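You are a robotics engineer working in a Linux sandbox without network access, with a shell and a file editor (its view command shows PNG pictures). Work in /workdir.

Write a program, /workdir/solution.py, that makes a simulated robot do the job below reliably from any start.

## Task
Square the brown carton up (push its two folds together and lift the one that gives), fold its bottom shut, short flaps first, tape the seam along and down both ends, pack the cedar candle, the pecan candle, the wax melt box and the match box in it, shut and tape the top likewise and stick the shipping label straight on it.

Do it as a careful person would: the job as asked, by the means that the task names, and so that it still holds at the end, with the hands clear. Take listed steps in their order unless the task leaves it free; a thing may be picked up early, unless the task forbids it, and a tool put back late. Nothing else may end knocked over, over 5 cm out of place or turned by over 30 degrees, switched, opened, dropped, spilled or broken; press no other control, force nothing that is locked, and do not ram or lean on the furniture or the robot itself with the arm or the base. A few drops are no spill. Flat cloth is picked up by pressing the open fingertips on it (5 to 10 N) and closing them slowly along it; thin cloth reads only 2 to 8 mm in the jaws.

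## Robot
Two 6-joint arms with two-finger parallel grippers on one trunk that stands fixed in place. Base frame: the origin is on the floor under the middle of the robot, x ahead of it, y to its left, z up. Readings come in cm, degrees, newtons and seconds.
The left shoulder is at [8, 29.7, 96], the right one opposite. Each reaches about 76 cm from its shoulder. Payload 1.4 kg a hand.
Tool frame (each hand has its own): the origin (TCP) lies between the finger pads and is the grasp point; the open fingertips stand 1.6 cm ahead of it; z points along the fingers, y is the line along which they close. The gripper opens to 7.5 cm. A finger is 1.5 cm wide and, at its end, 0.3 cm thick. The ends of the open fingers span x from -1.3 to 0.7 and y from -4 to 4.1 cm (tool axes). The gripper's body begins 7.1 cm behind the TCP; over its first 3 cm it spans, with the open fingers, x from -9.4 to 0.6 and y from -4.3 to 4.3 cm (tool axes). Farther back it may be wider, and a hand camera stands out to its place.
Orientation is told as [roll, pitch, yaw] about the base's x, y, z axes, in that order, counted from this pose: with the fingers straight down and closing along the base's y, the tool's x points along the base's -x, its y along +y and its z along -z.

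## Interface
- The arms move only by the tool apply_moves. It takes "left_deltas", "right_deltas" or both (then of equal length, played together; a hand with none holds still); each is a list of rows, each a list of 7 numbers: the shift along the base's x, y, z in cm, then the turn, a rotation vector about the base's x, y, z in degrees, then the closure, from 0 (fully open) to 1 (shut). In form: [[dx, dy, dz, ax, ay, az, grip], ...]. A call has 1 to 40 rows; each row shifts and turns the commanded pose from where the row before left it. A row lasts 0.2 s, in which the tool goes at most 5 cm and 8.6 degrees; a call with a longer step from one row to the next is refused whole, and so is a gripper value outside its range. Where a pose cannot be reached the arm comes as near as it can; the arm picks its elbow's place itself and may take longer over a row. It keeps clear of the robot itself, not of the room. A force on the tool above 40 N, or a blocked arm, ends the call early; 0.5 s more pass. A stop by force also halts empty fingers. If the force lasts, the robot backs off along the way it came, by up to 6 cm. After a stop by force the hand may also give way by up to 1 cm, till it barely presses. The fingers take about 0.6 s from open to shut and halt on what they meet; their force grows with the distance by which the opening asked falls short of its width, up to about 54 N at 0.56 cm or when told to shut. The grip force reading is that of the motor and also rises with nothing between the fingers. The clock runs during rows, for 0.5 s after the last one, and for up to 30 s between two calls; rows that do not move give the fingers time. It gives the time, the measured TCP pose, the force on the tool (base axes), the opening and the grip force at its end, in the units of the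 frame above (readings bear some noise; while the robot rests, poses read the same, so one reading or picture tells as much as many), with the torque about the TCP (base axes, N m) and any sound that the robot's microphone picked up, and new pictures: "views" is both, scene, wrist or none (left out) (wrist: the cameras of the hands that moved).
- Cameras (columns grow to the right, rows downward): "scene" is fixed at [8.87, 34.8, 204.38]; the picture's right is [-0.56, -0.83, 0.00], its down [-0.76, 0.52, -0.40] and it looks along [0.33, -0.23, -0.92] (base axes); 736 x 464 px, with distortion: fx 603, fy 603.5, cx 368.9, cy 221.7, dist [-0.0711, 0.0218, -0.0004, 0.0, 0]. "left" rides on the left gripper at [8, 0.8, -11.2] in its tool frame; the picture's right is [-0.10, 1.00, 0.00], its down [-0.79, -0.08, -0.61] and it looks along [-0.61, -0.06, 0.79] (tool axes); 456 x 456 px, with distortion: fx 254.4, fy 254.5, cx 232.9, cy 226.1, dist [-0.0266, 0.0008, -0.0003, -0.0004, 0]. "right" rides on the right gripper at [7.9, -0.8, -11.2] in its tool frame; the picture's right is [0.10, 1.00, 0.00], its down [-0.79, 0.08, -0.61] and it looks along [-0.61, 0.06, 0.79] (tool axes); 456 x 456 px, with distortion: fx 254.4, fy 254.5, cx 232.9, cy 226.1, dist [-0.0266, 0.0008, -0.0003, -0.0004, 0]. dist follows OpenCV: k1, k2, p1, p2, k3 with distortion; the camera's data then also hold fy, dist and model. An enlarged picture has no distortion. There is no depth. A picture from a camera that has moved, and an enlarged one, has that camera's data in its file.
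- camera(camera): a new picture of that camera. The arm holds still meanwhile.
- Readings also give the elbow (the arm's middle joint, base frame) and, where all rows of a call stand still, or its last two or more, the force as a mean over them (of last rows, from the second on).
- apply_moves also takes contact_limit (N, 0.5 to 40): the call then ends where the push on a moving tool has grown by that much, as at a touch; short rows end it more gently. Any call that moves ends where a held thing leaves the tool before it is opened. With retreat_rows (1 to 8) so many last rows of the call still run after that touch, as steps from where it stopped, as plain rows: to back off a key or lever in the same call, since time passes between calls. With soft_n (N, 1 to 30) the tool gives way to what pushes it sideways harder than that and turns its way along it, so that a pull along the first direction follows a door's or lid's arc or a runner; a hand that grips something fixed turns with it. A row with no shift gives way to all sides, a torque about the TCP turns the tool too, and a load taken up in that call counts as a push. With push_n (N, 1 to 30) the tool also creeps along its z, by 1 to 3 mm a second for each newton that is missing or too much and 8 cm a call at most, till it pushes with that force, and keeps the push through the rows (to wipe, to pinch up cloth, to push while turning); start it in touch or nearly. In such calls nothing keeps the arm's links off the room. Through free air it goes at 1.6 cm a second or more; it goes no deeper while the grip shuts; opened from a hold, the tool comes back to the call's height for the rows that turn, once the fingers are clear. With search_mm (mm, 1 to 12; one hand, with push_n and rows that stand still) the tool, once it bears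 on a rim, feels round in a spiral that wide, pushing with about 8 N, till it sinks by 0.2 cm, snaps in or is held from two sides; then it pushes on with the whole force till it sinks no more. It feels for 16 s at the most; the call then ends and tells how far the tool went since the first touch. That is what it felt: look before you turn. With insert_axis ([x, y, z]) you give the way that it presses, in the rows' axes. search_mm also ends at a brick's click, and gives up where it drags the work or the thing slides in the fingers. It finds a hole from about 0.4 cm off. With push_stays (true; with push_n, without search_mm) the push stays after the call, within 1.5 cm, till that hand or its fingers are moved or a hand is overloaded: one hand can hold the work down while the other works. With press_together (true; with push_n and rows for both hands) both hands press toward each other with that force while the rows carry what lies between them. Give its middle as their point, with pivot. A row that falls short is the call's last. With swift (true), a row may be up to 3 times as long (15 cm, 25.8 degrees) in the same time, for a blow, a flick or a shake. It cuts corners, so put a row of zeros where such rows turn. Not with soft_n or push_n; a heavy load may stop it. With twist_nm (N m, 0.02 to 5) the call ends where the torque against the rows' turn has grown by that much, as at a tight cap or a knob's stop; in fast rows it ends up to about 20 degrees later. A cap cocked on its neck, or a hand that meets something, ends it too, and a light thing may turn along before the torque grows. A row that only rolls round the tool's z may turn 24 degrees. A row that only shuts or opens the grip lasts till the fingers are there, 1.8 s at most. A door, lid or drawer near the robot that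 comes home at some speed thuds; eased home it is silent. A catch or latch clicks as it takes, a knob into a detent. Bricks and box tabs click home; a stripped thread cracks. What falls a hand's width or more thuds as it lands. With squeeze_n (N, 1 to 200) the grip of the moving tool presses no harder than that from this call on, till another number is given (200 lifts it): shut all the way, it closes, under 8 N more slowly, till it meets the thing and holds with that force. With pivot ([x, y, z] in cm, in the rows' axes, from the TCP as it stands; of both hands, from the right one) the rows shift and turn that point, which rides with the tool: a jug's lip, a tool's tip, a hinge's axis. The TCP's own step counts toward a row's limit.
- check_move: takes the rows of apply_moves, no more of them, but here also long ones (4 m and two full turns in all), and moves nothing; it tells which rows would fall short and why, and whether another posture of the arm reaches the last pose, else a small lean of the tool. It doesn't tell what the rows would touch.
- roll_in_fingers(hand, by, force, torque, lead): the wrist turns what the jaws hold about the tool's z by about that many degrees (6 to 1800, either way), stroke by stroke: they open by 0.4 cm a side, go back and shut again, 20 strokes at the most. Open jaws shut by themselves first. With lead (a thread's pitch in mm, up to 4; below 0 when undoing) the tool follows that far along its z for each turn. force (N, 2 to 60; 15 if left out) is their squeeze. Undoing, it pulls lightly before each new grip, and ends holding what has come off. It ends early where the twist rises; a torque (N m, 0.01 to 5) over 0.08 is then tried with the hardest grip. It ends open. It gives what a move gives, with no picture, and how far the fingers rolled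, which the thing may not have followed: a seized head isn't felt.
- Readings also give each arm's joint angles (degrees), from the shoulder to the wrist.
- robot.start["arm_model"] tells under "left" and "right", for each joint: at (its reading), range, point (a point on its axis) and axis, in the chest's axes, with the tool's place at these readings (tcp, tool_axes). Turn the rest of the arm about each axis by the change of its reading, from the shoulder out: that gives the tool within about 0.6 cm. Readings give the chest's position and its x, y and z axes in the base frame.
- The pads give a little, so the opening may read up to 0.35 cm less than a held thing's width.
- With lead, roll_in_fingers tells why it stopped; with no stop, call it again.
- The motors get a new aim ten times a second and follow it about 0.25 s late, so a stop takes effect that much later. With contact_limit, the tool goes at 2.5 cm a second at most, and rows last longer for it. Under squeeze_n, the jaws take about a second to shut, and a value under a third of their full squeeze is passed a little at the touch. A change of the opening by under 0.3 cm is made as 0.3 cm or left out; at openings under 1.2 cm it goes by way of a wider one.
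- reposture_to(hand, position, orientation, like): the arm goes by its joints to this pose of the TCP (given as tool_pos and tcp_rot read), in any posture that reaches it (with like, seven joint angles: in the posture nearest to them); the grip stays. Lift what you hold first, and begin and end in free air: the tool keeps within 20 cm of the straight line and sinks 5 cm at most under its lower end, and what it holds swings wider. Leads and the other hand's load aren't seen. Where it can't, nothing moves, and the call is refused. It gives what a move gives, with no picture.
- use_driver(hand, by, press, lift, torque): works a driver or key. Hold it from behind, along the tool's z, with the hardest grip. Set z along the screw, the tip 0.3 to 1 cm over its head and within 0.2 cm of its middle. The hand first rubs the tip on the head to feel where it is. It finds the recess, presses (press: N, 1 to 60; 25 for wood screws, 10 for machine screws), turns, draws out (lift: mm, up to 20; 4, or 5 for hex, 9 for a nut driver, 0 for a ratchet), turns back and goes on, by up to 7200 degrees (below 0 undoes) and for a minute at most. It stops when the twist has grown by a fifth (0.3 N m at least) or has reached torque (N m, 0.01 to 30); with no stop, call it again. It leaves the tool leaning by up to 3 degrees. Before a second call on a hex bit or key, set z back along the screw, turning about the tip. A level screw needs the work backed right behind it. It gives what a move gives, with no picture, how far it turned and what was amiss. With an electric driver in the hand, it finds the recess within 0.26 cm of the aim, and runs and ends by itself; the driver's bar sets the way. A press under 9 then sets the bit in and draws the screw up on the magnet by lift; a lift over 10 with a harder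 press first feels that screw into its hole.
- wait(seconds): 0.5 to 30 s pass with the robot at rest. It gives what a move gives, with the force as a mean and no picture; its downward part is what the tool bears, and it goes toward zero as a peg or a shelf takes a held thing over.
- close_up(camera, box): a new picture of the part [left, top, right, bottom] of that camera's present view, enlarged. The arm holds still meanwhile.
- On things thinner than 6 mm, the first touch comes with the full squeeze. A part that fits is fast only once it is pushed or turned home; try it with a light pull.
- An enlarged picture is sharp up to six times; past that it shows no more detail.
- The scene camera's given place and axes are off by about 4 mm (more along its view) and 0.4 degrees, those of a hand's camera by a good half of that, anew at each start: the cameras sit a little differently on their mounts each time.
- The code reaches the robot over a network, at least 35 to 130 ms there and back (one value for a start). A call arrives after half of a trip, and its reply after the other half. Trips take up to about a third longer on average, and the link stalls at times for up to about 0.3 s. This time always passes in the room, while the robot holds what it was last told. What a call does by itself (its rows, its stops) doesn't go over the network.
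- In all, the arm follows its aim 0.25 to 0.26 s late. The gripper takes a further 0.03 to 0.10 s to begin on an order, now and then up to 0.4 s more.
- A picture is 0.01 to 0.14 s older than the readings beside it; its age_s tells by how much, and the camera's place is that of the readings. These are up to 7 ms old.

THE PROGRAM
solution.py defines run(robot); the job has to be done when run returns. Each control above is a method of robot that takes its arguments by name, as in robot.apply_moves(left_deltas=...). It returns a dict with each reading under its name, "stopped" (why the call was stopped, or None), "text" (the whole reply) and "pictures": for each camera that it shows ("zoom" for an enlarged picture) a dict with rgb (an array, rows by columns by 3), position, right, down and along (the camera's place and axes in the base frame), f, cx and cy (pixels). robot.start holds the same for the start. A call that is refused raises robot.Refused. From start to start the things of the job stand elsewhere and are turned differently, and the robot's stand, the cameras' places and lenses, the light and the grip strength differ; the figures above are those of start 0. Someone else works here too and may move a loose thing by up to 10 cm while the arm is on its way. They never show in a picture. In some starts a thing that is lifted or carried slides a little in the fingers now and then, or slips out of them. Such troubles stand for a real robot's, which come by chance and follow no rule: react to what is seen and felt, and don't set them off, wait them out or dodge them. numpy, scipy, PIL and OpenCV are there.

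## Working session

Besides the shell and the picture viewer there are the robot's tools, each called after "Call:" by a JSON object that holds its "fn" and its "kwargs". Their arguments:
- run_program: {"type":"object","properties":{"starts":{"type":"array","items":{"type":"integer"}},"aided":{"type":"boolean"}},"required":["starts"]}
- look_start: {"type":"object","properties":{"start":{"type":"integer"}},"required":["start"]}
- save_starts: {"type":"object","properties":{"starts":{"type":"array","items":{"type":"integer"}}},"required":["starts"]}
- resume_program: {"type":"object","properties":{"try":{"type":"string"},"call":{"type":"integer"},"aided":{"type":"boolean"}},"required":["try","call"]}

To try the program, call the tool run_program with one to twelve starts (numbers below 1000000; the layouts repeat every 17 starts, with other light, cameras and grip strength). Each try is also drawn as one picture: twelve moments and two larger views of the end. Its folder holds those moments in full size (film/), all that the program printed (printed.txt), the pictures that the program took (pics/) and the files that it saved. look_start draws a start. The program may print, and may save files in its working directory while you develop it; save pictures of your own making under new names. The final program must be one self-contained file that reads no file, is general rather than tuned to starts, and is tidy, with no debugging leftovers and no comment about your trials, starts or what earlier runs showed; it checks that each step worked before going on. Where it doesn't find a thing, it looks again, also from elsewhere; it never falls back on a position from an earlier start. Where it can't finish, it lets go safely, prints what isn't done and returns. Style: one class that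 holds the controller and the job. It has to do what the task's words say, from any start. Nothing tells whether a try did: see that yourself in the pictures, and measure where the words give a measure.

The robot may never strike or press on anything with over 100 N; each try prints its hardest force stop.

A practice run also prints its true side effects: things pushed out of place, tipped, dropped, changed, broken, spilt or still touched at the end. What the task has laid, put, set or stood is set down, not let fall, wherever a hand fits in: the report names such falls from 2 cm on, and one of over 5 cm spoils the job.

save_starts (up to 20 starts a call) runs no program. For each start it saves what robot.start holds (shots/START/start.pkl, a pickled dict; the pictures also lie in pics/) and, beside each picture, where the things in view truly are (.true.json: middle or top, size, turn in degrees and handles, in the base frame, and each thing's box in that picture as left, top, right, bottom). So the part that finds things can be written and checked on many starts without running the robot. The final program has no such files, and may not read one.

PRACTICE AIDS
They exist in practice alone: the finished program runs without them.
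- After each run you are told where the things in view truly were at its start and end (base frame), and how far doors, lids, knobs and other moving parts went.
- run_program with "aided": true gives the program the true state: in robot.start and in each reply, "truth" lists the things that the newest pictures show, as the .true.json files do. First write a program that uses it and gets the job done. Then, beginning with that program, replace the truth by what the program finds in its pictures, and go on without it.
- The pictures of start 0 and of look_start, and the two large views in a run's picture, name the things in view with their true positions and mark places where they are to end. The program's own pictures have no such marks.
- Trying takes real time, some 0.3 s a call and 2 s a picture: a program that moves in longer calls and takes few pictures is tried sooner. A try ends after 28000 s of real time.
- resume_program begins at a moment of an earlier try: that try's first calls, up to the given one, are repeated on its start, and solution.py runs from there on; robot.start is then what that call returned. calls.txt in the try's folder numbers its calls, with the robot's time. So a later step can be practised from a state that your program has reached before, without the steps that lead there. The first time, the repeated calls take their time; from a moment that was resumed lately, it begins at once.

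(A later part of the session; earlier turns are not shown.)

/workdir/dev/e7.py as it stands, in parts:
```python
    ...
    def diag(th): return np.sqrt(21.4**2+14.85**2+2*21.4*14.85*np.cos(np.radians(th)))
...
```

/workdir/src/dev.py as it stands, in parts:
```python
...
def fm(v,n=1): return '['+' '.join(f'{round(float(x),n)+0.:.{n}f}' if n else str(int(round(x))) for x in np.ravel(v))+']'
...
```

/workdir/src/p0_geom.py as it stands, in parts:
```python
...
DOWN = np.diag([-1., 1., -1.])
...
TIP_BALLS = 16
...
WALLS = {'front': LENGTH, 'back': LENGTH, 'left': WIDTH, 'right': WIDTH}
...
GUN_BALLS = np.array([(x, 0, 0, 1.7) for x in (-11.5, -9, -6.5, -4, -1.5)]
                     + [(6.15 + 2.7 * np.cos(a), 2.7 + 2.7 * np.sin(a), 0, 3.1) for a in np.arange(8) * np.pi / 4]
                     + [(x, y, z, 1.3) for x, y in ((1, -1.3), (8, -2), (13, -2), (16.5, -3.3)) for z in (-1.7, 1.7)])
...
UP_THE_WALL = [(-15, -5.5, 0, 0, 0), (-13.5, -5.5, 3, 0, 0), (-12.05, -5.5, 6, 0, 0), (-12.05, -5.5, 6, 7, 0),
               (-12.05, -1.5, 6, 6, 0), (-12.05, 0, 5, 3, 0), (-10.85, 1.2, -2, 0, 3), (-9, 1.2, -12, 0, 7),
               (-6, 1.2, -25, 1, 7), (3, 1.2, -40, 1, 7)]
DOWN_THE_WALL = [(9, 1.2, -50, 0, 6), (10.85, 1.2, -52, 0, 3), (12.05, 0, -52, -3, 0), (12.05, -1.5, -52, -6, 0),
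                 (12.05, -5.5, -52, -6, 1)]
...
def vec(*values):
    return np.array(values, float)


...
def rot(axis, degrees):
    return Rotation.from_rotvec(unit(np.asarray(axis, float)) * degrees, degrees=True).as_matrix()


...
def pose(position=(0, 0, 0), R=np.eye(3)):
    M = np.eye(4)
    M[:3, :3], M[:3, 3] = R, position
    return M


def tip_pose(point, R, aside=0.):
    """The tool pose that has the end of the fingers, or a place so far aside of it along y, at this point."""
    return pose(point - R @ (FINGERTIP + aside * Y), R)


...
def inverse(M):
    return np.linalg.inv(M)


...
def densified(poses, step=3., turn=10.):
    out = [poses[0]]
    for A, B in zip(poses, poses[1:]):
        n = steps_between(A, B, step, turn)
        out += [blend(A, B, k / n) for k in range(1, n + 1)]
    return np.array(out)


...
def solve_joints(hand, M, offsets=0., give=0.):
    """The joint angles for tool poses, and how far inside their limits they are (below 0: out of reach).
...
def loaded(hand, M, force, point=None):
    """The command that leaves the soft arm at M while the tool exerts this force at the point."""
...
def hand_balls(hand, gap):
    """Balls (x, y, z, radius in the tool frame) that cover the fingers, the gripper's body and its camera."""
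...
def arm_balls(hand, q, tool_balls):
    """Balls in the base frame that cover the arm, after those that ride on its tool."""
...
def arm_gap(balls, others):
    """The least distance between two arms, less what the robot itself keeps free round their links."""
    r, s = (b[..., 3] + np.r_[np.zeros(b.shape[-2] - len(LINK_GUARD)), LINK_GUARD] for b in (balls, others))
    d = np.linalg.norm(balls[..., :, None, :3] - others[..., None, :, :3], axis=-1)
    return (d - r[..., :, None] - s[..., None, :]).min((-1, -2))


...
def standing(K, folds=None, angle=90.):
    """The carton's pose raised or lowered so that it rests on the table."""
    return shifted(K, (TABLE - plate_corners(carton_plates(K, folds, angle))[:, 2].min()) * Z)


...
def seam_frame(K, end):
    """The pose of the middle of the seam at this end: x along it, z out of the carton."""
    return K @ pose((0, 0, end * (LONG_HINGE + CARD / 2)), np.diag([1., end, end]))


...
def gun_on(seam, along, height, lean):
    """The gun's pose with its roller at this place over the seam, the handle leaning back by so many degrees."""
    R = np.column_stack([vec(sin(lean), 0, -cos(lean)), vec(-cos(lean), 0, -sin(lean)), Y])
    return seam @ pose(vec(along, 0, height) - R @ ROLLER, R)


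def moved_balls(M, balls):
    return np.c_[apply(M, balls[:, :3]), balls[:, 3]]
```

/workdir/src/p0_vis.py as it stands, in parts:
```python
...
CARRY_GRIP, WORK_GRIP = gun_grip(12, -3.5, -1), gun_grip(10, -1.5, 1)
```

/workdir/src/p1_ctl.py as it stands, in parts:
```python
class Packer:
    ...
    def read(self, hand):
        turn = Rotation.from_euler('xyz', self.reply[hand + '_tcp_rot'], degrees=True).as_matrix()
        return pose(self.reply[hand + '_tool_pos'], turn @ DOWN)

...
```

```bash
cd /workdir && cat src/p3_open.py src/p4_turn.py src/p5_fold.py
```

```text
    # ---- squaring the carton up

    def best(self, options, score, what):
        """The option with the highest score, which is its room in cm."""
        room, choice = max(((score(option), k) for k, option in enumerate(options)))
        self.log_(what, options[choice], room)
        if room < -1.5:
            raise RuntimeError(f'no room to {what}')
        return options[choice]

    def fold_pose(self, hand, flat, angle, along, outward, standoff=0., lean=None):
        """The pose of a shut hand at its fold of the carton, whose short walls stand at this angle."""
        if hand == 'left':
            point = (along, LENGTH / 2 + .7 + standoff, np.interp(angle, [80, 95], [0, .5]))
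            usual = -np.clip(angle - 66, 27, 50)
        else:
            out, down = np.interp(angle, [0, 90, 125], [0, .6, 1.2]), np.interp(angle, [0, 20, 90], [0, .4, .8])
            point = (along, -LENGTH / 2 - WIDTH * cos(angle) - standoff - out, WIDTH * sin(angle) - down)
            usual = np.interp(angle, [15, 80], [0, -12])
        return tip_pose(apply(flat, point), leaning(heading(flat[:, 0]), outward, usual if lean is None else lean))

    def opening_place(self, flat):
        """Where the carton has room to be bent over, near where it lies."""
        def room(frame):
            clear = min(self.clear_of(plate_points(carton_plates(lying(frame, a), angle=a))) for a in (70, OVERBEND))
            hands = [self.room(hand, [self.fold_pose(hand, frame, angle, 0, 26 - 4 * SIDE[hand]) for angle in (90, 125)], 0,
                               ('arm', 'table', 'carton')) for hand in SIDE]
            return min(2.5, clear, *hands) - .03 * np.linalg.norm(frame[:2, 3] - (middle, 0))
        middle = np.clip(44, self.edge + 11, self.bench[0] + 3)
        frames = [pose((middle + x, self.bench[1] + y, TABLE), rot(Z, yaw)) for x in (-3, 0, 3)
                  for y in (-5, -2, 1, 4) for yaw in (0, heading(flat[:, 0]) / 2)]
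        return self.best(frames, room, 'open the carton')

    def fold_stances(self, flat):
        """Where along the folds the hands meet them, how far the carton is first pushed left, and how the hands lean."""
        def stances(option):
            along, shift = option

            def room(hand, outward):
                entry = self.fold_pose(hand, flat, 0, along, outward, ENTRY_GAP, ENTRY_LEAN[hand])
                path = [shifted(entry, 6 * Z), entry, self.fold_pose(hand, flat, 0, along, outward, SIDE[hand] * shift)]
                return min(2.5, self.room(hand, path, 0, ('arm', 'table', 'carton'))) - .01 * abs(outward - 12)
            return {hand: max((room(hand, outward), outward) for outward in (0, 10, 20, 30)) for hand in SIDE}

        along, shift = self.best(list(itertools.product((-2.5, 0, 2.5), (.5, 1.5, 2.5))), lambda option: min(
            stances(option).values())[0] - .1 * abs(option[0]) - .2 * option[1], 'reach the folds')
        return along, shift, {hand: stance[1] for hand, stance in stances((along, shift)).items()}

    def meet_folds(self):
        """Feels for the table beside each fold with the shut fingers, and pushes the carton against the left ones."""
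        entry = lambda hand: self.fold_pose(hand, flat, 0, along, outward[hand], ENTRY_GAP, ENTRY_LEAN[hand])
        for _ in self.till_still(hands=SIDE, bent=.2):
            flat = lying_frame(self.carton, self.angle)
            along, shift, outward = self.fold_stances(flat)
            for hand in SIDE:
                self.travel(hand, shifted(entry(hand), 7 * Z), gap=0)
        flat = lying_frame(self.carton, self.angle)
        across = flat[:3, 1]
        self.follow({hand: [shifted(entry(hand), 3 * Z)] for hand in SIDE}, step=1.5)
        places = {hand: shifted(entry(hand), self.lag(hand) * (1, 1, 0)) for hand in SIDE}
        self.follow({hand: [shifted(M, 3 * Z), shifted(M, -1.2 * Z)] for hand, M in places.items()}, step=1.2, hold=2)
        floor = {hand: self.tip(hand)[2] - TABLE for hand in SIDE}
        stand = lambda hand: shifted(self.fold_pose(hand, flat, 0, along, outward[hand]), floor[hand] * Z)
        flat = shifted(flat, across * shift)
        if shift > .5:
            self.move('left', shifted(self.aim['left'], 2 * Z), shifted(stand('left'), .8 * Z), step=1)
        for push in (4, 9):
            self.follow({'left': [loaded('left', stand('left'), -(push - 4) * across - 8 * Z)],
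                         'right': [loaded('right', stand('right'), push * across - 3 * Z)]}, step=.7, hold=2)
        self.note_('met', list(floor.values()), self.span())
        return flat, along, floor, outward

    def span(self):
        return np.linalg.norm(self.tip('left') - self.tip('right'))

    def raise_walls(self):
        """Pushes the folds together, lifts the right one, and takes the walls past upright."""
        flat, along, floor, outward = self.meet_folds()
        goal = self.opening_place(flat)

        def pushing(angle, push, slid=0., lift=0., drag=0.):
            frame = blend(flat, goal, slid)
            leans = {'left': np.interp(slid, [0, 1], [outward['left'], 22]),
                     'right': np.interp(angle, [15, 75], [outward['right'], 30])}
            left, right = (shifted(self.fold_pose(hand, frame, angle, along, leans[hand]), floor[hand] * Z) for hand in SIDE)
            force = push * unit(apply(left, FINGERTIP) - apply(right, FINGERTIP))
            extra = drag * unit(goal[:3, 3] - flat[:3, 3]) - np.interp(angle, [75, 90], [6, 0]) * Z
            return loaded('left', left, extra - force * (1, 1, 0)), loaded('right', shifted(right, lift * Z), force)

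        def run(*states, **options):
            self.follow(dict(zip(SIDE, zip(*states))), **options)

        if self.gripped(LENGTH + WIDTH + .5, 1.3):
            run(pushing(0, 8), pushing(0, 8, lift=2.2), pushing(0, 30, lift=2.2), step=.8, turn=2, hold=3)
            run(pushing(14, 19), pushing(30, 14), step=.7, turn=2)
            self.note_('30', self.span())
        if not self.gripped(34.3, 1.2) or self.tip('right')[2] < TABLE + 4:
            run(pushing(10, 3), step=1)
            self.follow({hand: [shifted(M, SIDE[hand] * 1.5 * flat[:3, 1] + rise * Z) for rise in (1, 8)]
                         for hand in SIDE for M in [self.measured(hand)]})
            return
        run(*(pushing(angle, push) for angle, push in ((45, 10), (60, 7.5), (75, 6), (85, 5), (95, 4.5))), step=1, turn=3)
        run(pushing(95, 4.5, .05, drag=2), pushing(95, 4.5, 1, drag=2), step=1, turn=3)
        run(pushing(110, 4.5, 1), pushing(124, 4.5, 1), step=1, turn=3, hold=3)
        self.note_('124')
        run(pushing(110, 2, 1), pushing(95, 1, 1), pushing(80, 0, 1), step=1.5, turn=3)
        across = goal[:3, 1]
        self.follow({'left': [shifted(self.aim['left'], 3 * across), shifted(self.aim['left'], 7 * across + 9 * Z)],
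                     'right': [shifted(self.aim['right'], -6 * across), shifted(self.aim['right'], 6 * Z - 7 * across)]})
        self.place_carton(lying(goal, 80), angle=80)

    def gripped(self, span, slack):
        """Whether the two hands' fingertips are so far apart."""
        return abs(self.span() - span) < slack

    def bend_over(self, farthest):
        """Presses on top of the lying carton and takes it over to the farthest angle."""
        angle, flat = self.angle, lying_frame(self.carton, self.angle)
        way, across = np.sign(farthest - angle), flat[:3, 1]

        def on_top(at, press, push=0., lift=0.):
            point = apply(flat, (0, 4 - LENGTH / 2 - WIDTH * cos(at), WIDTH * sin(at) + 2 * CARD + lift))
            return loaded('right', tip_pose(point, leaning(heading(flat[:, 0]), 22, 0)), way * push * across - press * Z)

        self.travel('right', on_top(angle, 0, lift=4), gap=2)
        self.move('right', on_top(angle, 4, 1), step=1)
        self.move('right', *(on_top(at, np.interp(past, [-15, 0, 30, 60], [6, 9, 8, 6]), np.interp(past, [-15, 10, 40], [2.5, 3, 0]))
                             for at in np.linspace(angle, farthest, 8)[1:] for past in [way * (at - 90)]), step=1, hold=3)
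        self.note_('bent')
        self.move('right', *(on_top(90 + part * (farthest - 90), 3 * part) for part in (.75, .5, .25, .1)),
                  on_top(90, 0, lift=4), step=1)
        self.place_carton(lying(flat, 88), angle=88)

    def square_up(self):
        """Opens the flat carton, and bends it so far over that it springs back square."""
        for _ in range(4):
            self.raise_walls()
            self.look_at_carton(doubt=4, bent=10)
            if self.angle > 50:
                break
        else:
            raise RuntimeError('the carton does not open')
        farthest = 124
        for _ in range(4):
            if abs(self.angle - 90) < 2.5:
                return
            farthest = min(farthest + 1.5 * (90 - self.angle), 155) if self.angle < 90 else 72 - 1.5 * (self.angle - 90)
            self.bend_over(farthest)
            self.look_at_carton(doubt=3, bent=6)
        if abs(self.angle - 90) > 6:
            raise RuntimeError('the carton does not stay square')

    # ---- turning the carton

    def pinch_pose(self, hand, K, grip, lean, swing, standoff=0.):
        """The pose of a shut hand whose fingertips meet a short wall at the grip (y, z in the carton's frame)."""
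        side = SIDE[hand]
        R = rot(Z, heading(K[:3, 0]) - 90) @ rot(Y, -swing) @ rot(X, -side * lean) @ DOWN
        return tip_pose(apply(K, (side * (LENGTH / 2 + CARD + .2 + standoff), *grip)), R)

    def pinch_path(self, hand, way, grip, style):
        """The hand's poses along the carton's way. Style: its lean off the wall, its swing at first and at last."""
        lean, first, last = style
        return [self.pinch_pose(hand, K, grip, lean, swing) for K, swing in zip(way, np.linspace(first, last, len(way)))]

    def pinch_style(self, hand, way, grip):
        """The most room that the hand has along the carton's way, and the style that gives it and helps the turn."""
        styles = np.array(list(itertools.product((32, 40, 50), *[range(-30, 61, 15)] * 2)))
        ends = lambda style: [self.pinch_pose(hand, K, grip, style[0], swing, 3) for K, swing in zip(way[[0, -1]], style[1:])]
        paths = [[first, *self.pinch_path(hand, way, grip, style), last] for style in styles for first, last in [ends(style)]]
        room = np.minimum(self.rooms(hand, paths, 0, ['carton'], give=5)[0], 2)
        turn = wrap(np.diff([heading((K[2, 2], K[2, 1])) for K in way])).sum()
        score = room - .008 * np.abs(styles[:, 1] - styles[:, 2] - turn) - .02 * np.abs(styles[:, 0] - 40)
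        return room[score.argmax()], styles[score.argmax()]

    def carry(self, goal, grip, lift=1.):
        """Takes the carton between two fingertips, on which it can turn, and sets it down at the goal."""
        corners = plate_corners(carton_plates(np.eye(4), self.folds))
        off = lambda hand, K, end, standoff: self.pinch_pose(hand, K, grip, style[hand][0], style[hand][end], standoff)
        for _ in self.till_still():
            found = {hand: self.pinch_style(hand, carry_path(self.carton, goal, corners, lift, 5), grip) for hand in SIDE}
            style = {hand: found[hand][1] for hand in SIDE}
            self.log_('pinch', list(style.values()), [found[hand][0] for hand in SIDE])
            if min(room for room, _ in found.values()) < -1.5:
                raise RuntimeError('no room to hold the carton')
            for hand in SIDE:
                self.travel(hand, off(hand, self.carton, 1, 3), gap=0)
        K = self.carton
        way = carry_path(K, goal, corners, lift)
        self.follow({hand: [off(hand, K, 1, 1)] for hand in SIDE}, step=1)
        lags = {hand: self.lag(hand) - K[:3, 0] * (self.lag(hand) @ K[:3, 0]) for hand in SIDE}
        paths = {hand: [loaded(hand, shifted(M, lags[hand]), -SIDE[hand] * PINCH * at[:3, 0])
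                        for at, M in zip(way, self.pinch_path(hand, way, grip, style[hand]))] for hand in SIDE}
        self.follow({hand: [shifted(off(hand, K, 1, 0), lags[hand]), paths[hand][0]] for hand in SIDE}, step=.8, hold=2)
        self.note_('held', self.span())
        if self.gripped(LENGTH + 1.1, 1.2):
            for part in (slice(1, 4), slice(4, 7), slice(7, 10), slice(10, 12)):
                self.follow({hand: path[part] for hand, path in paths.items()}, step=1, turn=3, hold=1)
                self.note_(part.stop)
            self.follow({hand: [shifted(path[-1], -.4 * Z)] for hand, path in paths.items()}, step=.5, hold=2)
            self.note_('down')
            self.follow({hand: [off(hand, goal, 2, 3.5)] for hand in SIDE}, step=.8)
            self.place_carton(goal)
        else:
            self.follow({hand: [off(hand, K, 1, 3.5)] for hand in SIDE}, step=.8)

    # ---- folding the flaps

    def folding_styles(self, flap, angles):
        """For each hand: how much room it has to take this flap through these angles, and in which style."""
        (wall, end), K = flap, self.carton
        half, name = WALLS[wall] / 2 - 2, f'carton {wall} {end}'
        styles = np.array(list(itertools.product(np.linspace(-half, half, 7), range(0, 360, 10), (0, 5, 10), (5, 12, 20), (-20, 0, 20))))
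        styles = styles[np.abs(cos(styles[:, 1])) > .45]
        paths = np.stack([palm_pose(K, end, wall, styles, angle) for angle in (angles[0], *angles)], 1)
        paths[:, 0, 2, 3] += 3
        touched = [carton_plates(K, {flap: angle})[name] for angle in (angles[0], *angles)]
        cost = np.abs(styles - (0, 0, 3, 8, 0)) @ (.04, 0, .03, .02, .01) + .6 * sin(styles[:, 1]) ** 2
        scores = {hand: np.minimum(self.rooms(hand, paths, 0, [name], touched, 6)[0], 1.2) - cost for hand in SIDE}
        return {hand: (score.max(), styles[score.argmax()]) for hand, score in scores.items()}

    def fold(self, flap):
        """Lays the fingers flat on a flap's edge and strokes it over, pressing so that the carton stays in place."""
        wall, end = flap
        angles = np.linspace(self.folds.get(flap, 0), 84, 6)
        palm = lambda angle: palm_pose(self.carton, end, wall, style, angle)
        for _ in self.till_still():
            found = self.folding_styles(flap, angles)
            hand = max(SIDE, key=lambda hand: found[hand][0])
            room, style = found[hand]
            self.log_(f'fold {wall} {hand}', style, [found[hand][0] for hand in SIDE])
            if room < -2:
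                raise RuntimeError(f'no room to fold the {wall} flap')
            self.park(OTHER[hand], self.carton[:3, 3])
            self.travel(hand, shifted(palm(angles[0]), 3 * Z), gap=0)
        inward = (self.carton @ flap_frame(wall, end))[:3, 1]
        self.move(hand, shifted(palm(angles[0]), 1.3 * Z), step=1)
        offset = self.lag(hand) * (.7, .7, 0)
        for angle in angles:
            push = WALLS[wall] / LENGTH * np.interp(angle, [0, 20, 60], [13, 14, 9])
            slant = np.interp(angle, [0, 20, 45, 85], [5, 15, 15, 0])
            at = shifted(palm(angle), offset)
            self.move(hand, loaded(hand, at, push * (inward * sin(slant) - Z * cos(slant)), apply(at, PALM)), step=.6, turn=3)
            self.note_(int(angle), hs=[hand])
        self.move(hand, palm(70), palm(55), shifted(palm(40), 2 * Z), step=1.2)
        self.place_carton(self.carton, {flap: 46})

    def creasing_pose(self, flap, style, depth, middle):
        """The pose of a hand astride a wall. Style: the place along the wall, the lean along it and at first across it, the roll."""
        along, lean, across, roll = style
        R = spun(across * np.interp(depth, [-8, CREASE_DEPTH], [1, .15]), 0) @ spun(lean, 1) @ pose(R=DOWN) @ spun(roll)
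        return self.carton @ flap_frame(*flap) @ tip_pose(vec(along, middle, -depth), R[:3, :3])

    def crease(self, flap):
        """Pinches a half-folded flap against the inside of its wall, so that it springs back no farther than level."""
        styles = np.array(list(itertools.product(np.arange(-4, 5), np.arange(-35, 36, 7), (-25, -12, 0, 12, 25), (0, 180))))
        stages = (-8, .8), (-5.5, .8), (-1, 1.6), (CREASE_DEPTH, 1.6), (CREASE_DEPTH, .4)
        for _ in self.till_still():
            paths = [[self.creasing_pose(flap, style, *stage) for stage in stages] for style in styles]
            scores = {hand: np.minimum(self.rooms(hand, paths, 4, ('carton left', 'carton right'))[0], 2)
                      - np.abs(styles) @ (.03, .01, .01, 0) for hand in SIDE}
            hand = max(SIDE, key=lambda hand: scores[hand].max() + .3 * SIDE[hand] * np.sign(paths[0][0][1, 3] - self.carton[1, 3]))
            style = styles[scores[hand].argmax()]
            self.log_(f'crease {hand}', style, [scores[hand].max() for hand in SIDE])
            self.park(OTHER[hand], self.carton[:3, 3])
            self.travel(hand, self.creasing_pose(flap, style, *stages[0]), gap=6)
        above, near, level, down, pinched = (self.creasing_pose(flap, style, *stage) for stage in stages)
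        self.move(hand, near, step=1.5)
        lag = self.lag(hand)
        self.move(hand, *(loaded(hand, shifted(M, lag), -5 * Z) for M in (level, down)), step=.8)
        self.note_('astride', hs=[hand])
        for _ in range(3):
            if self.move(hand, loaded(hand, shifted(pinched, lag), -5 * Z), gap=0, step=.3, hold=5, squeeze_n=25):
                break
        self.note_('pinched', hs=[hand])
        creased = .55 < self.gap(hand) < 1.6
        self.move(hand, shifted(down, lag), gap=6, step=.4)
        self.move(hand, above, step=1.5)
        if creased:
            self.place_carton(self.carton, {flap: 92})
```

```bash
cd /workdir && cat src/dev.py dev/dry.py dev/lib.py dev/mont.py dev/near.py; for i in 1 2 3 4; do cat dev/f$i.py; done; ls runs | tail -15
```

```text
# ================= development only =================
import pickle,time
np.set_printoptions(precision=2, suppress=True, linewidth=200)
KPTS={'brown carton':('centre',(0,-7.42,0)),'brown carton back wall':('centre',(0,7.42,0)),'brown carton left wall':('centre',(10.68,0,0)),'brown carton right wall':('centre',(-10.68,0,0))}
for _e,_s in (('top',1),('bottom',-1)):
    for _n,_p in (('front',(0,-7.42,5.1)),('back',(0,7.42,5.1)),('left',(10.68,0,4.7)),('right',(-10.68,0,4.7))): KPTS[f'brown carton {_n} {_e} flap']=('pivot',(_p[0],_p[1],_s*_p[2]))
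OFF={0:(0,0),1:(-10,-5),2:(5,-5),3:(5,5),4:(0,5),5:(5,-5),6:(-5,0),7:(-5,0),8:(-10,-5),9:(-10,0),10:(0,-5),11:(-5,-5),12:(-5,5),13:(-5,5),14:(-10,-5),15:(0,-5),16:(0,10)}
def rpy(r,p,y): return Rotation.from_euler('xyz',[r,p,y],degrees=True).as_matrix()@DOWN
def fm(v,n=1): return '['+' '.join(f'{round(float(x),n)+0.:.{n}f}' if n else str(int(round(x))) for x in np.ravel(v))+']'
def blank(p): return {**p,'rgb':np.zeros_like(p['rgb'])}
class Dev(Packer):
    pics=False; verbose=True
    def __init__(s,robot):
        s.T={}; s.now={}; s.n=0; s.dry=type(robot).__name__=='Dry'; s.log=[]; s.marks={}; s.robot=robot
        if 'STATE' in globals():
            import base64,zlib; s.__dict__.update(pickle.loads(zlib.decompress(base64.b85decode(STATE))))
        else: s.note(robot.start); super().__init__(robot)
        if s.dry: robot.ctl=s
    def mark(s,name):
        st={k:v for k,v in s.__dict__.items() if k not in('robot','log','marks','dry','overviews','pics','verbose')}
        st['reply']={k:v for k,v in s.reply.items() if k not in('pictures','text')}
        st['scene']=blank(s.scene); st['lenses']={h:blank(p) for h,p in s.lenses.items()}
        s.marks[name]=pickle.dumps(st); print(f'\n@{name}={s.n} t{s.reply["t"]:.0f}',end=' ')
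    def note(s,r):
        if r.get('truth'): s.now={t['name']:t for t in r['truth']}; s.T.update(s.now)
    def call(s,name,**a):
        r=super().call(name,**a); s.n+=1; s.note(r); s.log.append({'n':s.n,'call':name,**{k:v for k,v in r.items() if k not in('pictures','text')}})
        short=[(k[:5],r[k]) for k in r if 'out of reach' in k]
        if r.get('stopped') or short: print(f'  #{s.n} STOP',r.get('stopped'),short)
        if 'sound' in ' '.join(r): print(f'  #{s.n} SOUND',[r[k] for k in r if 'sound' in k])
        return r
    def placed(s,camera,picture):
        p=super().placed(camera,picture)
        if s.log and not s.dry and picture['rgb'].any() and picture is not s.scene and picture['rgb'] is not s.lenses.get(camera,s.scene)['rgb']:
            s.log[-1]['pic']={**p,'rgb':cv2.imencode('.jpg',p['rgb'],[1,96,cv2.IMWRITE_JPEG_SAMPLING_FACTOR,cv2.IMWRITE_JPEG_SAMPLING_FACTOR_444])[1]}
            s.log[-1]['st']=dict(cam=camera,K=s.carton,folds=dict(s.folds),angle=s.angle,M={h:s.measured(h) for h in SIDE},grip=getattr(s,'grip',None))
        return p
    def ang(s,n): return s.now.get('brown carton '+n,{}).get('now')
    def lw(s): return s.ang('left wall') or s.ang('right wall') or (180-s.ang('back wall') if s.ang('back wall') else 90)
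    def K(s):
        th=s.lw(); a=[];b=[]
        for t in s.now.values():
            if t['name'] in KPTS: k,p=KPTS[t['name']]; a.append((p[0]-p[1]*cos(th),p[1]*sin(th),p[2])); b.append(t[k])
        a=np.array(a,float);b=np.array(b,float)
        if len(a)<3 or np.linalg.svd(a-a.mean(0))[1][1]<3: return None
        R=Rotation.align_vectors(b-b.mean(0),a-a.mean(0))[0].as_matrix()
        return pose(b.mean(0)-R@a.mean(0),R)
    def state(s):
        o=sorted(''.join(w[0] for w in n.split()[2:4])+f"{t['now']:.0f}" for n,t in s.now.items() if 'flap' in n and abs(t['now'])>2.5)
        K=s.K()
        if K is not None: o.append(f"w{s.lw():.0f} K{fm(K[:3,3])} x{heading(K[:3,0]):.0f}"+(f" tilt{fm(K[2,:3],2)}" if np.abs(K[2,:3]).max()<.9995 else ''))
        return ' '.join(o)
    def seen_(s,q,n):
        K=s.K(); e=''
        if K is not None: e=f'err{fm(s.carton[:3,3]-K[:3,3])}{wrap(heading(s.carton[:,0])-heading(K[:,0])):.0f},{s.angle-s.lw():.0f}'
        if s.verbose: print(f'#{s.n} saw q{q:.2f}/{n}',' '.join(f'{w[0]}{"tb"[e_<0]}{a:.0f}' for (w,e_),a in s.folds.items() if 3<a and a not in(90,92)),e,'|',s.changed())
    def say(s,tag,hs=tuple(SIDE),extra=''):
        o=f'#{s.n} {tag}'
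        for h in hs: o+=f" |{h[0]} {fm(s.tip(h))} F{fm(s.force(h),0)}"+(f' g{s.gap(h):.1f}' if s.gap(h)>.05 else '')
        print(o,extra)
    def snap(s,tag,p=None,half=20,hs=tuple(SIDE)):
        p=s.carton[:3,3] if p is None else p
        pic=s.picture('scene',box_corners(pose(p),vec(half,half,half/2))*1.); s.say(tag,hs,s.changed()); return pic
    def note_(s,tag,*extra,hs=tuple(SIDE),p=None,half=15):
        if s.pics and not s.dry: s.snap(f'{tag}'+''.join(' '+fm(e) for e in extra),p,half,hs)
    def log_(s,what,o,room):
        o=np.array(o,float)
        if s.verbose: print(f'<{what}:',(fm(o[:3,3])+f'{heading(o[:,0]):.0f}') if o.shape==(4,4) else fm(o,0),fm(room)[1:-1]+'>',end=' ')
    def changed(s):
        now=s.state(); was=getattr(s,'was',''); s.was=now
        import re; sp=lambda t: re.findall(r'[^ \[]+(?:\[[^\]]*\])?',t)
        return ' '.join(w for w in sp(now) if w not in sp(was))
    def tapes(s): return ' '.join(str({k:v for k,v in t.items() if k not in('box',)}) for n,t in s.now.items() if 'tape' in n and 'gun' not in n)
    def rep(s,tag,S):
        if s.dry or not s.pics: return
        s.picture('scene',box_corners(pose(S[:3,3]),vec(20,20,8))); L=inverse(S)@s.measured('left')@inverse(s.grip)
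        K=s.K(); o=''
        if K is not None:
            e=np.sign(K[2,2]); d=s.shift if hasattr(s,'shift') else vec(.6,.55,0)
            H=gun_true(s,shifted(s.measured('left')@inverse(s.grip),-d)); T=inverse(seam_frame(K,e))@H
            o=f"true{fm(apply(T,ROLLER))} l{np.degrees(np.arctan2(T[0,0],-T[2,0])):.0f} s{np.degrees(np.arcsin(T[2,2])):.0f} y{np.degrees(np.arcsin(T[0,2])):.0f}"
        print(f'#{s.n}',tag,fm(apply(L,ROLLER)),o,'F',fm(S[:3,:3].T@s.force('left'),0),s.changed())
    def gunH(s):
        g=s.T['red tape gun']; R=rot(Z,g['yaw']); return pose(vec(*g['centre'])+R@vec(-2.4,-1.7,0),R)
    def report_survey(s):
        T=s.T; o=[f"edge {s.edge} board {fm(s.world['board'][0][:2,3]-(9.2,0))} {s.world['board'][1][1]:.0f} bench {fm(s.bench[:2],0)}"]
        if 'red tape gun' in T: H=s.gunH(); o.append(f"gun{fm(s.gun[:2,3]-H[:2,3])}{heading(s.gun[:,0])-heading(H[:,0]):.0f}")
        for n,M in [*s.items.items(),('shipping label',s.label)]:
            if n in T: o.append(n[:3]+fm(M[:2,3]-T[n]['centre'][:2])+('' if 'candle' in n else f"{wrap(heading(M[:,0])-T[n]['yaw'],90):.0f}"))
        print(*o,'cloth' in s.world and fm(s.world['cloth'][0][:2,3]-s.world['cloth'][1][:2],0))
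def gun_true(c,H0):
    g=c.now.get('red tape gun')
    if c.dry or not g: return H0
    def H(p): return pose(H0[:3,3]+p[:3],Rotation.from_rotvec(p[3:],degrees=True).as_matrix()@H0[:3,:3])
    def res(p):
        M=H(p)
        return np.r_[(apply(M,(2.4,1.7,0))-g['centre'])/.04,(apply(M,(-6.95,0,0))-g['handles'][0])/.04,wrap(heading(M[:,0])-g['yaw'])*np.hypot(*M[:2,0])/.3,(np.degrees(np.arccos(M[2,2]))-g['tilt'])/.3,p[3:]/15]
    return H(least_squares(res,np.zeros(6)).x)
def run(robot):
    c=(DryDev if type(robot).__name__=='Dry' else Dev)(robot)
    try: experiment(c)
    finally:
        if not c.dry: pickle.dump(c.log,open('replies.pkl','wb')); pickle.dump(c.marks,open('marks.pkl','wb'))
class DryDev(Dev):
    def look_at_carton(s,*a,**k): return .6
    def see_items(s,p,names=tuple(ITEMS)): return list(names)
    def see_gun(s,p): return True
    def see_grip(s): pass
    def gripped(s,*a): return True
    def bend_over(s,f): super().bend_over(f); s.place_carton(s.carton,angle=90)
    def see_label(s,p): return True
    def survey(s):
        i=s.robot.layout; ox,oy=OFF[i]; T=pickle.load(open(f'/workdir/dev/T{i}.pkl','rb')); s.T.update(T)
        s.world['table']=(pose((80+ox,0,56)),vec(50,120,20)); s.edge=30+ox
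        s.world['board']=(pose((64.5+ox+9.2,7+oy,89.1),rot(Y,35)),vec(.3,22,16))
        l=T['shipping label']; s.label=pose(l['centre'],rot(Z,l['yaw']+90)); s.world['feeder']=(s.label@pose((1.4,0,-3.75)),vec(7.2,6,3.75))
        for n in ITEMS: s.items[n]=pose(T[n]['centre'],rot(Z,T[n]['yaw'])); s.world['item '+n]=(s.items[n],ITEMS[n][2]/2)
        s.world['tray']=(pose((*np.mean([M[:2,3] for M in s.items.values()],0),76.6),s.items['wax melt box'][:3,:3]),vec(9.5,8.5,.6))
        s.world['cloth']=(pose((45+ox,72+oy,79.5)),vec(9,13,3.5))
        s.place_gun(s.gunH() if 'red tape gun' in T else pose((46+ox,48.5+oy,78.9),rot(Z,-3))); s.gun_home=s.gun
        s.place_carton(lying(pickle.load(open('/workdir/dev/FL.pkl','rb'))[i],FLAT)); s.bench=vec(s.edge+17.3,s.carton[1,3],TABLE)
        for h in SIDE: s.park(h)
#!/usr/bin/env python3
"""kinematic dry run of solution.py: dry.py START | dry.py RUN:CALL [-v]"""
import io,contextlib,os,sys
exec(open('/workdir/dev/lib.py').read())
class Dry:
    class Refused(Exception): pass
    def __init__(s,arg):
        i=s.layout=int(arg)%17; s.start=pickle.load(open(f'/workdir/shots/{i}/start.pkl','rb')); s.start['truth']=list(truth_of(i).values())
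        if 'STATE' in ns:
            import base64,zlib; st=pickle.loads(zlib.decompress(base64.b85decode(ns['STATE']))); s.start.update(st['reply']); s.start['truth']=list(st['now'].values())
        s.n=0; s.msg=[]; s.ctl=None
        s.M={h:pose(s.start[h+'_tool_pos'],rpy(*s.start[h+'_tcp_rot'])) for h in SIDE}; s.g={h:s.start[h+'_finger_gap'] for h in SIDE}
        if 'STATE' in ns: s.M=dict(st['sent'])
    def sag(s,h):
        w,p=s.ctl.weight[h]; return loaded(h,s.M[h],-w*Z,apply(s.M[h],p)) if w else s.M[h]
    def reply(s):
        r=dict(s.start); r['stopped']=None; r['text']=''
        for k in [k for k in r if 'out of reach' in k]: del r[k]
        for h in SIDE:
            M=s.sag(h); r[h+'_tool_pos']=list(M[:3,3]); r[h+'_tcp_rot']=list(Rotation.from_matrix(M[:3,:3]@DOWN).as_euler('xyz',degrees=True)); r[h+'_finger_gap']=s.g[h]
        r['pictures']=dict(s.start['pictures'],zoom=s.start['pictures']['scene']); return r
    def apply_moves(s,left_deltas=None,right_deltas=None,**kw):
        s.n+=1; D={h:d for h,d in zip(SIDE,(left_deltas,right_deltas)) if d}; W={}; c=s.ctl
        def w(k,v,lim):
            if v<lim: W[k]=min(W.get(k,99),round(float(v),1))
        for i in range(len(next(iter(D.values())))):
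            for h,d in D.items():
                r=d[i]; assert np.linalg.norm(r[:3])<=5 and np.linalg.norm(r[3:6])<=8.6
                s.M[h]=pose(s.M[h][:3,3]+r[:3],Rotation.from_rotvec(r[3:6],degrees=True).as_matrix()@s.M[h][:3,:3]); s.g[h]=7.5*(1-r[6])
            Q={h:solve_joints(h,s.sag(h)) for h in SIDE}; B={h:c.balls(h,solve_joints(h,true_pose(h,s.sag(h),c.errors[h]))[0],s.g[h]) for h in SIDE}
            for h in D:
                q,m=Q[h]; w(f'{h[0]}:j{np.minimum(q-JOINT_LOW,JOINT_HIGH-q).argmin()}',m,4)
                for k,b in c.world.items(): w(f'{h[0]}:{k}',box_gap(B[h],b),1.5 if k in('robot','mast') else .5)
            w('arms',arm_gap(B['left'],B['right']),1.5)
        if W: s.msg.append(f'{c.n+1}:'+' '.join(f'{k}={v}' for k,v in W.items()))
        return s.reply()
    def camera(s,**k): s.n+=1; return s.reply()
    close_up=wait=camera
if __name__=='__main__':
    os.chdir('/tmp'); ns={}; exec(open('/workdir/solution.py').read(),ns)
    d=Dry(sys.argv[1])
    try:
        with contextlib.redirect_stdout(sys.stdout if '-v' in sys.argv else io.StringIO()): ns['run'](d)
    finally: print(' | '.join(d.msg) or 'clear', f'({d.n} calls)')
import sys,json,glob,pickle
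from PIL import Image
for f in sorted(glob.glob('/workdir/src/p[0-8]*.py')): pass
exec(''.join(open(f).read() for f in sorted(glob.glob('/workdir/src/p[0-8]*.py')))+open('/workdir/src/dev.py').read())
def rundir(run): return sorted(glob.glob('/workdir/runs/*'))[-1] if run=='L' else (run if '/' in run else glob.glob(f'/workdir/runs/{run}*')[0])
def load(run,name):
    d=rundir(run); f=sorted(glob.glob(f'{d}/pics/{name}*.png'))[0][:-4]
    p=json.load(open(f+'.json')); p={k:(np.array(v) if isinstance(v,list) else v) for k,v in p.items()}
    p['rgb']=np.array(Image.open(f+'.png').convert('RGB')); return p
def ortho(pic,x0,x1,y0,y1,z,k=40,grid=1,M=np.eye(4)):
    xs=x1-(np.arange(int((x1-x0)*k))+.5)/k; ys=y1-(np.arange(int((y1-y0)*k))+.5)/k
    P=apply(M,np.stack(np.broadcast_arrays(xs[:,None],ys[None,:],z),-1))
    uv=project(pic,P).astype(np.float32)
    im=cv2.remap(pic['rgb'],uv[...,0],uv[...,1],cv2.INTER_CUBIC)
    if grid:
        for x in range(int(np.ceil(x0)),int(x1)+1):
            if x%grid: continue
            cv2.putText(im,str(x),(0,int((x1-x)*k)+4),0,.35,(255,255,0))
            for y in range(int(np.ceil(y0)),int(y1)+1):
                if y%grid==0: cv2.circle(im,(int((y1-y)*k),int((x1-x)*k)),1,(0,255,255),-1)
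        for y in range(int(np.ceil(y0)),int(y1)+1):
            if y%grid==0: cv2.putText(im,str(y),(int((y1-y)*k)-7,10),0,.35,(255,255,0))
    return im
def save(*ims,out='/workdir/dev/o.png',cols=None,s=1):
    if s!=1: ims=[cv2.resize(i,None,fx=s,fy=s,interpolation=cv2.INTER_AREA if s<1 else cv2.INTER_CUBIC) for i in ims]
    cols=cols or len(ims); h=max(i.shape[0] for i in ims); w=max(i.shape[1] for i in ims)
    W=np.zeros((h*((len(ims)+cols-1)//cols),w*cols,3),np.uint8)
    for j,i in enumerate(ims):
        if i.ndim==2: i=np.dstack([i]*3)
        W[(j//cols)*h:(j//cols)*h+i.shape[0],(j%cols)*w:(j%cols)*w+i.shape[1]]=i
    Image.fromarray(W).save(out)
def truth_of(i):
    Tt={}
    for c in ['scene','left','right']:
        for t in json.load(open(f'/workdir/shots/{i}/pics/000_{c}.true.json'))['things']: Tt[t['name']]=t
    return Tt
OFF={0:(0,0),1:(-10,-5),2:(5,-5),3:(5,5),4:(0,5),5:(5,-5),6:(-5,0),7:(-5,0),8:(-10,-5),9:(-10,0),10:(0,-5),11:(-5,-5),12:(-5,5),13:(-5,5),14:(-10,-5),15:(0,-5),16:(0,10)}
def overlay(pic,boxes,im=None,col=None,sp=.4):
    im=pic['rgb'].copy() if im is None else im
    n,l,nr,o=visible_edges({"balls":np.zeros((0,4)),**pic},boxes,sp)
    for p,oo in zip(project(pic,on_boxes(boxes,n,l)),o): cv2.circle(im,(int(p[0]*16),int(p[1]*16)),10,col or ((0,255,0) if oo else (0,200,255)),-1,cv2.LINE_AA,4)
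    return im
def shot(i,cam='scene'):
    st=pickle.load(open(f'/workdir/shots/{i}/start.pkl','rb')); p=st['pictures'][cam]
    return {k:np.array(v) if isinstance(v,list) else v for k,v in p.items()},st
def logged(run):
    out={}
    for r in pickle.load(open(rundir(run)+'/replies.pkl','rb')):
        if 'pic' in r: r['pic']['rgb']=cv2.imdecode(r['pic']['rgb'],1)
        out[r['n']]=r
    return out
#!/usr/bin/env python3
# mont.py run pattern... [-c cols] [-s scale] -> dev/o.png
import sys,glob
from PIL import Image,ImageDraw
a=sys.argv[1:]; cols=2; sc=1.0; out='/workdir/dev/o.png'
def opt(k,d,f):
    if k in a:
        i=a.index(k); v=f(a[i+1]); del a[i:i+2]; return v
    return d
cols=opt('-c',2,int); sc=opt('-s',1.0,float); out=opt('-o',out,str)
run=sorted(glob.glob('/workdir/runs/*'))[-1] if a[0]=='L' else glob.glob(f'/workdir/runs/{a[0]}*')[0]
fs=[]
for p in a[1:]: fs+=sorted(glob.glob(f'{run}/{p}.png' if '/' in p else f'{run}/pics/{p}.png'))
ims=[Image.open(f).convert('RGB') for f in fs]
ims=[im.resize((int(im.width*sc),int(im.height*sc)),Image.LANCZOS) for im in ims]
w=max(i.width for i in ims); h=max(i.height for i in ims)
W=Image.new('RGB',(w*min(cols,len(ims)),h*((len(ims)+cols-1)//cols)))
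for j,(im,f) in enumerate(zip(ims,fs)):
    d=ImageDraw.Draw(im); d.rectangle((0,0,70,12),fill=0); d.text((2,0),f.split('/')[-1][:-4],fill=(255,255,0))
    W.paste(im,((j%cols)*w,(j//cols)*h))
W.save(out); print(run,len(ims),W.size)
exec(open('/workdir/dev/lib.py').read())
L=logged(sys.argv[1])
for n in map(int,sys.argv[2:]):
    r=L[n]; B={}
    for h in SIDE:
        M=pose(r[h+'_tool_pos'],rpy(*r[h+'_tcp_rot'])); tb=hand_balls(h,r[h+'_finger_gap']); nh=len(tb)
        if h=='left' and 1.6<r['left_finger_gap']<3: tb=np.vstack([tb,moved_balls(inverse(WORK_GRIP),GUN_BALLS)])
        B[h]=arm_balls(h,solve_joints(h,M)[0],tb); print(h,fm(M[:3,3]),fm(r[h+'_joint angles'],0),len(tb))
    d=np.linalg.norm(B['left'][:,None,:3]-B['right'][None,:,:3],axis=-1)-B['left'][:,None,3]-B['right'][None,:,3]
    for k in np.argsort(d.ravel())[:5]:
        i,j=np.unravel_index(k,d.shape); print(i,j,fm(B['left'][i]),fm(B['right'][j]),fm(d[i,j]))
    d[nh:-11]=99
    for k in np.argsort(d.ravel())[:3]:
        i,j=np.unravel_index(k,d.shape); print('no gun',i,j,fm(B['left'][i]),fm(B['right'][j]),fm(d[i,j]))
def experiment(c):
    c.survey(); c.report_survey(); c.look_at_carton(bent=.2); c.mark('survey')
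def experiment(c):
    c.survey(); c.report_survey(); c.mark('survey'); c.pics=True
    c.square_up(); c.mark('open')
def experiment(c):
    c.pics=True
    goal=standing(pose((47,-3,0),rot(Z,42)@np.diag([1.,-1,-1])))
    c.carry(goal,(0,-3))
    c.look_at_carton(doubt=4,bent=3); c.mark('up')
def experiment(c):
    c.pics=True
    for w in ('left','right'):
        f=(w,-1); c.fold(f); c.look_at_carton([f],doubt=3); c.mark('fold'+w)
        c.crease(f); c.look_at_carton(doubt=3); c.mark('crease'+w)
    for w in ('front','back'):
        f=(w,-1); c.fold(f); c.look_at_carton([f],doubt=3); c.mark('fold'+w)
048_start5
049_start5
050_start5
051_start5
053_start22
053_start5
054_start5
055_start5
056_start5
057_start5
058_start5
059_start5
060_start5
061_start5
062_start5
```

```bash
cd /workdir && sed -n 1,20p src/p2_see.py && cat dev/f6.py && cat dev/w1.py && cat > dev/h1.py <<'E'
exec(open('/workdir/dev/lib.py').read())
def study(x,y,az,end=-1):
    folds={(w,-1):90*(end>0) for w in WALLS}
    K=standing(pose((x,y,0),rot(Z,az)@np.diag([1.,end,end])),folds); seam=seam_frame(K,end)
    P=[(along,lean,off,roll) for along in (2,-1,-3,-5,-7) for lean in (40,50,60,70) for off in (30,45,60,75,90,105) for roll in range(0,360,45)]
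    Ms=np.array([seam@tip_pose(vec(a,-5.5,0),rot(Z,o)@rot(Y,-l)@DOWN@rot(Z,r)) for a,l,o,r in P])
    q,m=solve_joints('right',Ms,0,8); ok=np.where(m>2)[0]
    guns=densified([gun_on(seam,*p[:3])@WORK_GRIP for p in UP_THE_WALL+DOWN_THE_WALL],4,30)
    ql,ml=solve_joints('left',guns)
    LB=arm_balls('left',ql,hand_balls('left',2.2)); LG=arm_balls('left',ql,moved_balls(inverse(WORK_GRIP),GUN_BALLS))
    out=[]
    for k in ok:
        b=arm_balls('right',q[k],hand_balls('right',0)); bl=arm_balls('right',solve_joints('right',loaded('right',Ms[k],-18*Z))[0],hand_balls('right',0))
        top=(b[TIP_BALLS:,2]-b[TIP_BALLS:,3]).min()-seam[2,3]
        out.append((min(arm_gap(LB,bl).min(),arm_gap(LB,b).min()),arm_gap(LG,b).min(),m[k],top,*P[k]))
    out=np.array(out); out=out[(out[:,1]>1)&(out[:,3]>0)]
    print((x,y,az,end),'ml',fm(ml.min()),*[fm(o) for o in out[np.argsort(-out[:,0])[:2]]])
for e in (-1,1):
  for a in ((46.7,-2.6,51),(47,-1,45),(45,-2,45),(43,2,45),(41,-4,45),(41,-4,52),(39,2,45),(45,2,60),(45,2,35)): study(*a,e)
E
python3 dev/h1.py
```

```text
    # ---- looking

    def placed(self, camera, picture):
        """The picture with its camera where it truly is, and with the balls that cover the robot."""
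        fix = self.scene_fix if camera == 'scene' else camera_error(camera, self.read(camera), self.errors[camera])
        balls = np.vstack([self.balls(hand, solve_joints(hand, self.measured(hand))[0]) for hand in SIDE])
        return {**moved_picture(picture, fix), 'balls': balls}

    def picture(self, camera, points=None):
        """A new picture; with points, enlarged to the part round them."""
        if points is None:
            return self.placed(camera, self.call('camera', camera=camera)['pictures'][camera])
        whole = self.placed(camera, self.scene if camera == 'scene' else self.lens(camera))
        pixels, size = project(whole, points), np.array(whole['rgb'].shape[1::-1]) - 1
        low, high = pixels.min(0).clip(0, size - 80), pixels.max(0).clip(80, size)
        box = [int(value) for value in (*low, *np.maximum(high, low + 80))]
        return self.placed(camera, self.call('close_up', camera=camera, box=box)['pictures']['zoom'])

    def lens(self, hand):
def experiment(c):
    c.reply=c.robot.start; rng=np.random.default_rng(1); out=[]
    for h in SIDE: c.aim[h],c.sent[h]=c.measured(h),c.read(h)
    c.move('right',shifted(c.aim['right'],3*Z)); c.move('left',shifted(c.aim['left'],(-2,3,3)))
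    def probes(N):
      for k in range(N):
        n=30; d={}
        t=unit(vec(*rng.uniform((15,-30,92),(52,-10,125)))-c.read('left')[:3,3])
        d['left']=np.r_[t*.5,rng.normal(size=3)*.6]; d['right']=np.r_[rng.normal(size=3)*.1,rng.normal(size=3)*.4]
        r=c.robot.check_move(**{h+'_deltas':[[*d[h],c.closure[h]]]*n for h in SIDE})
        out.append(({h:c.sent[h] for h in SIDE},d,r['text']))
    probes(60); print(out[0][2][:500])
    c.travel('left',shifted(gun_on(seam_frame(c.carton,-1),0,6,-25),(-2,4,0))@c.grip); probes(60)
    pickle.dump(out,open('probe.pkl','wb'))
exec(open('/workdir/dev/dry.py').read().split("if __name__")[0])
ns={}
import time
for i in map(int,sys.argv[1:]):
    r=Dry(i); c=DryDev(r); c.survey(); print('\nlayout',i,OFF[i],'label',fm(c.label[:2,3],0),'tray',fm(c.world['tray'][0][:2,3],0),end=' ')
    for end in (-1,1): K=c.work_place(end); c.roomf(K); print(fm(c.terms),end=' ')
    c.gun_rest()
(46.7, -2.6, 51, -1) ml [40.9] [4.3 2.2 33.0 1.7 -7.0 50.0 30.0 45.0] [3.2 2.2 6.9 0.6 -7.0 60.0 45.0 90.0]
(47, -1, 45, -1) ml [34.2] [6.2 2.2 20.5 0.6 -7.0 60.0 45.0 90.0] [5.5 2.3 20.8 0.6 -5.0 60.0 45.0 90.0]
(45, -2, 45, -1) ml [35.3] [5.7 2.2 20.3 0.6 -7.0 60.0 45.0 90.0] [5.5 2.2 36.1 1.7 -7.0 50.0 30.0 45.0]
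(43, 2, 45, -1) ml [30.5] [7.1 2.4 32.6 1.7 -7.0 50.0 45.0 45.0] [7.0 2.2 21.6 0.6 -7.0 60.0 45.0 90.0]
(41, -4, 45, -1) ml [37.8] [5.6 2.2 35.2 1.7 -7.0 50.0 30.0 45.0] [5.2 2.3 36.0 1.7 -5.0 50.0 30.0 45.0]
(41, -4, 52, -1) ml [43.5] [3.4 2.2 32.4 1.7 -7.0 50.0 30.0 45.0] [2.3 1.2 28.8 3.2 -7.0 40.0 30.0 45.0]
(39, 2, 45, -1) ml [30.1] [7.1 2.4 33.1 1.7 -7.0 50.0 45.0 45.0] [7.0 2.2 21.9 0.6 -7.0 60.0 45.0 90.0]
(45, 2, 60, -1) ml [42.4] [3.1 2.2 25.9 1.7 -7.0 50.0 30.0 45.0] [2.0 1.8 25.9 1.7 -5.0 50.0 30.0 45.0]
(45, 2, 35, -1) ml [23.7] [9.8 2.3 20.5 0.6 -7.0 60.0 60.0 90.0] [9.0 2.4 20.7 0.6 -5.0 60.0 60.0 90.0]
(46.7, -2.6, 51, 1) ml [40.9] [4.2 2.2 33.0 1.7 -7.0 50.0 30.0 45.0] [3.0 1.7 39.0 3.2 -7.0 40.0 30.0 45.0]
(47, -1, 45, 1) ml [34.2] [6.0 2.2 20.5 0.6 -7.0 60.0 45.0 90.0] [5.2 2.3 20.8 0.6 -5.0 60.0 45.0 90.0]
(45, -2, 45, 1) ml [35.3] [5.6 2.2 20.3 0.6 -7.0 60.0 45.0 90.0] [5.1 2.3 36.9 1.7 -5.0 50.0 30.0 45.0]
(43, 2, 45, 1) ml [30.5] [7.1 2.4 32.6 1.7 -7.0 50.0 45.0 45.0] [7.0 2.2 21.6 0.6 -7.0 60.0 45.0 90.0]
(41, -4, 45, 1) ml [37.8] [5.2 2.2 20.1 0.6 -7.0 60.0 45.0 90.0] [5.1 2.3 36.0 1.7 -5.0 50.0 30.0 45.0]
(41, -4, 52, 1) ml [37.3] [3.9 2.2 32.4 1.7 -7.0 50.0 30.0 45.0] [3.1 1.7 42.7 3.2 -7.0 40.0 30.0 45.0]
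(39, 2, 45, 1) ml [30.1] [7.7 2.3 20.1 0.6 -7.0 60.0 60.0 90.0] [7.2 2.4 33.6 1.7 -5.0 50.0 45.0 45.0]
(45, 2, 60, 1) ml [37.2] [2.9 2.2 32.1 1.7 -7.0 50.0 30.0 45.0] [2.1 2.2 7.0 0.6 -7.0 60.0 45.0 90.0]
(45, 2, 35, 1) ml [23.7] [9.8 2.3 20.5 0.6 -7.0 60.0 60.0 90.0] [9.6 2.4 20.7 0.6 -5.0 60.0 60.0 90.0]
```

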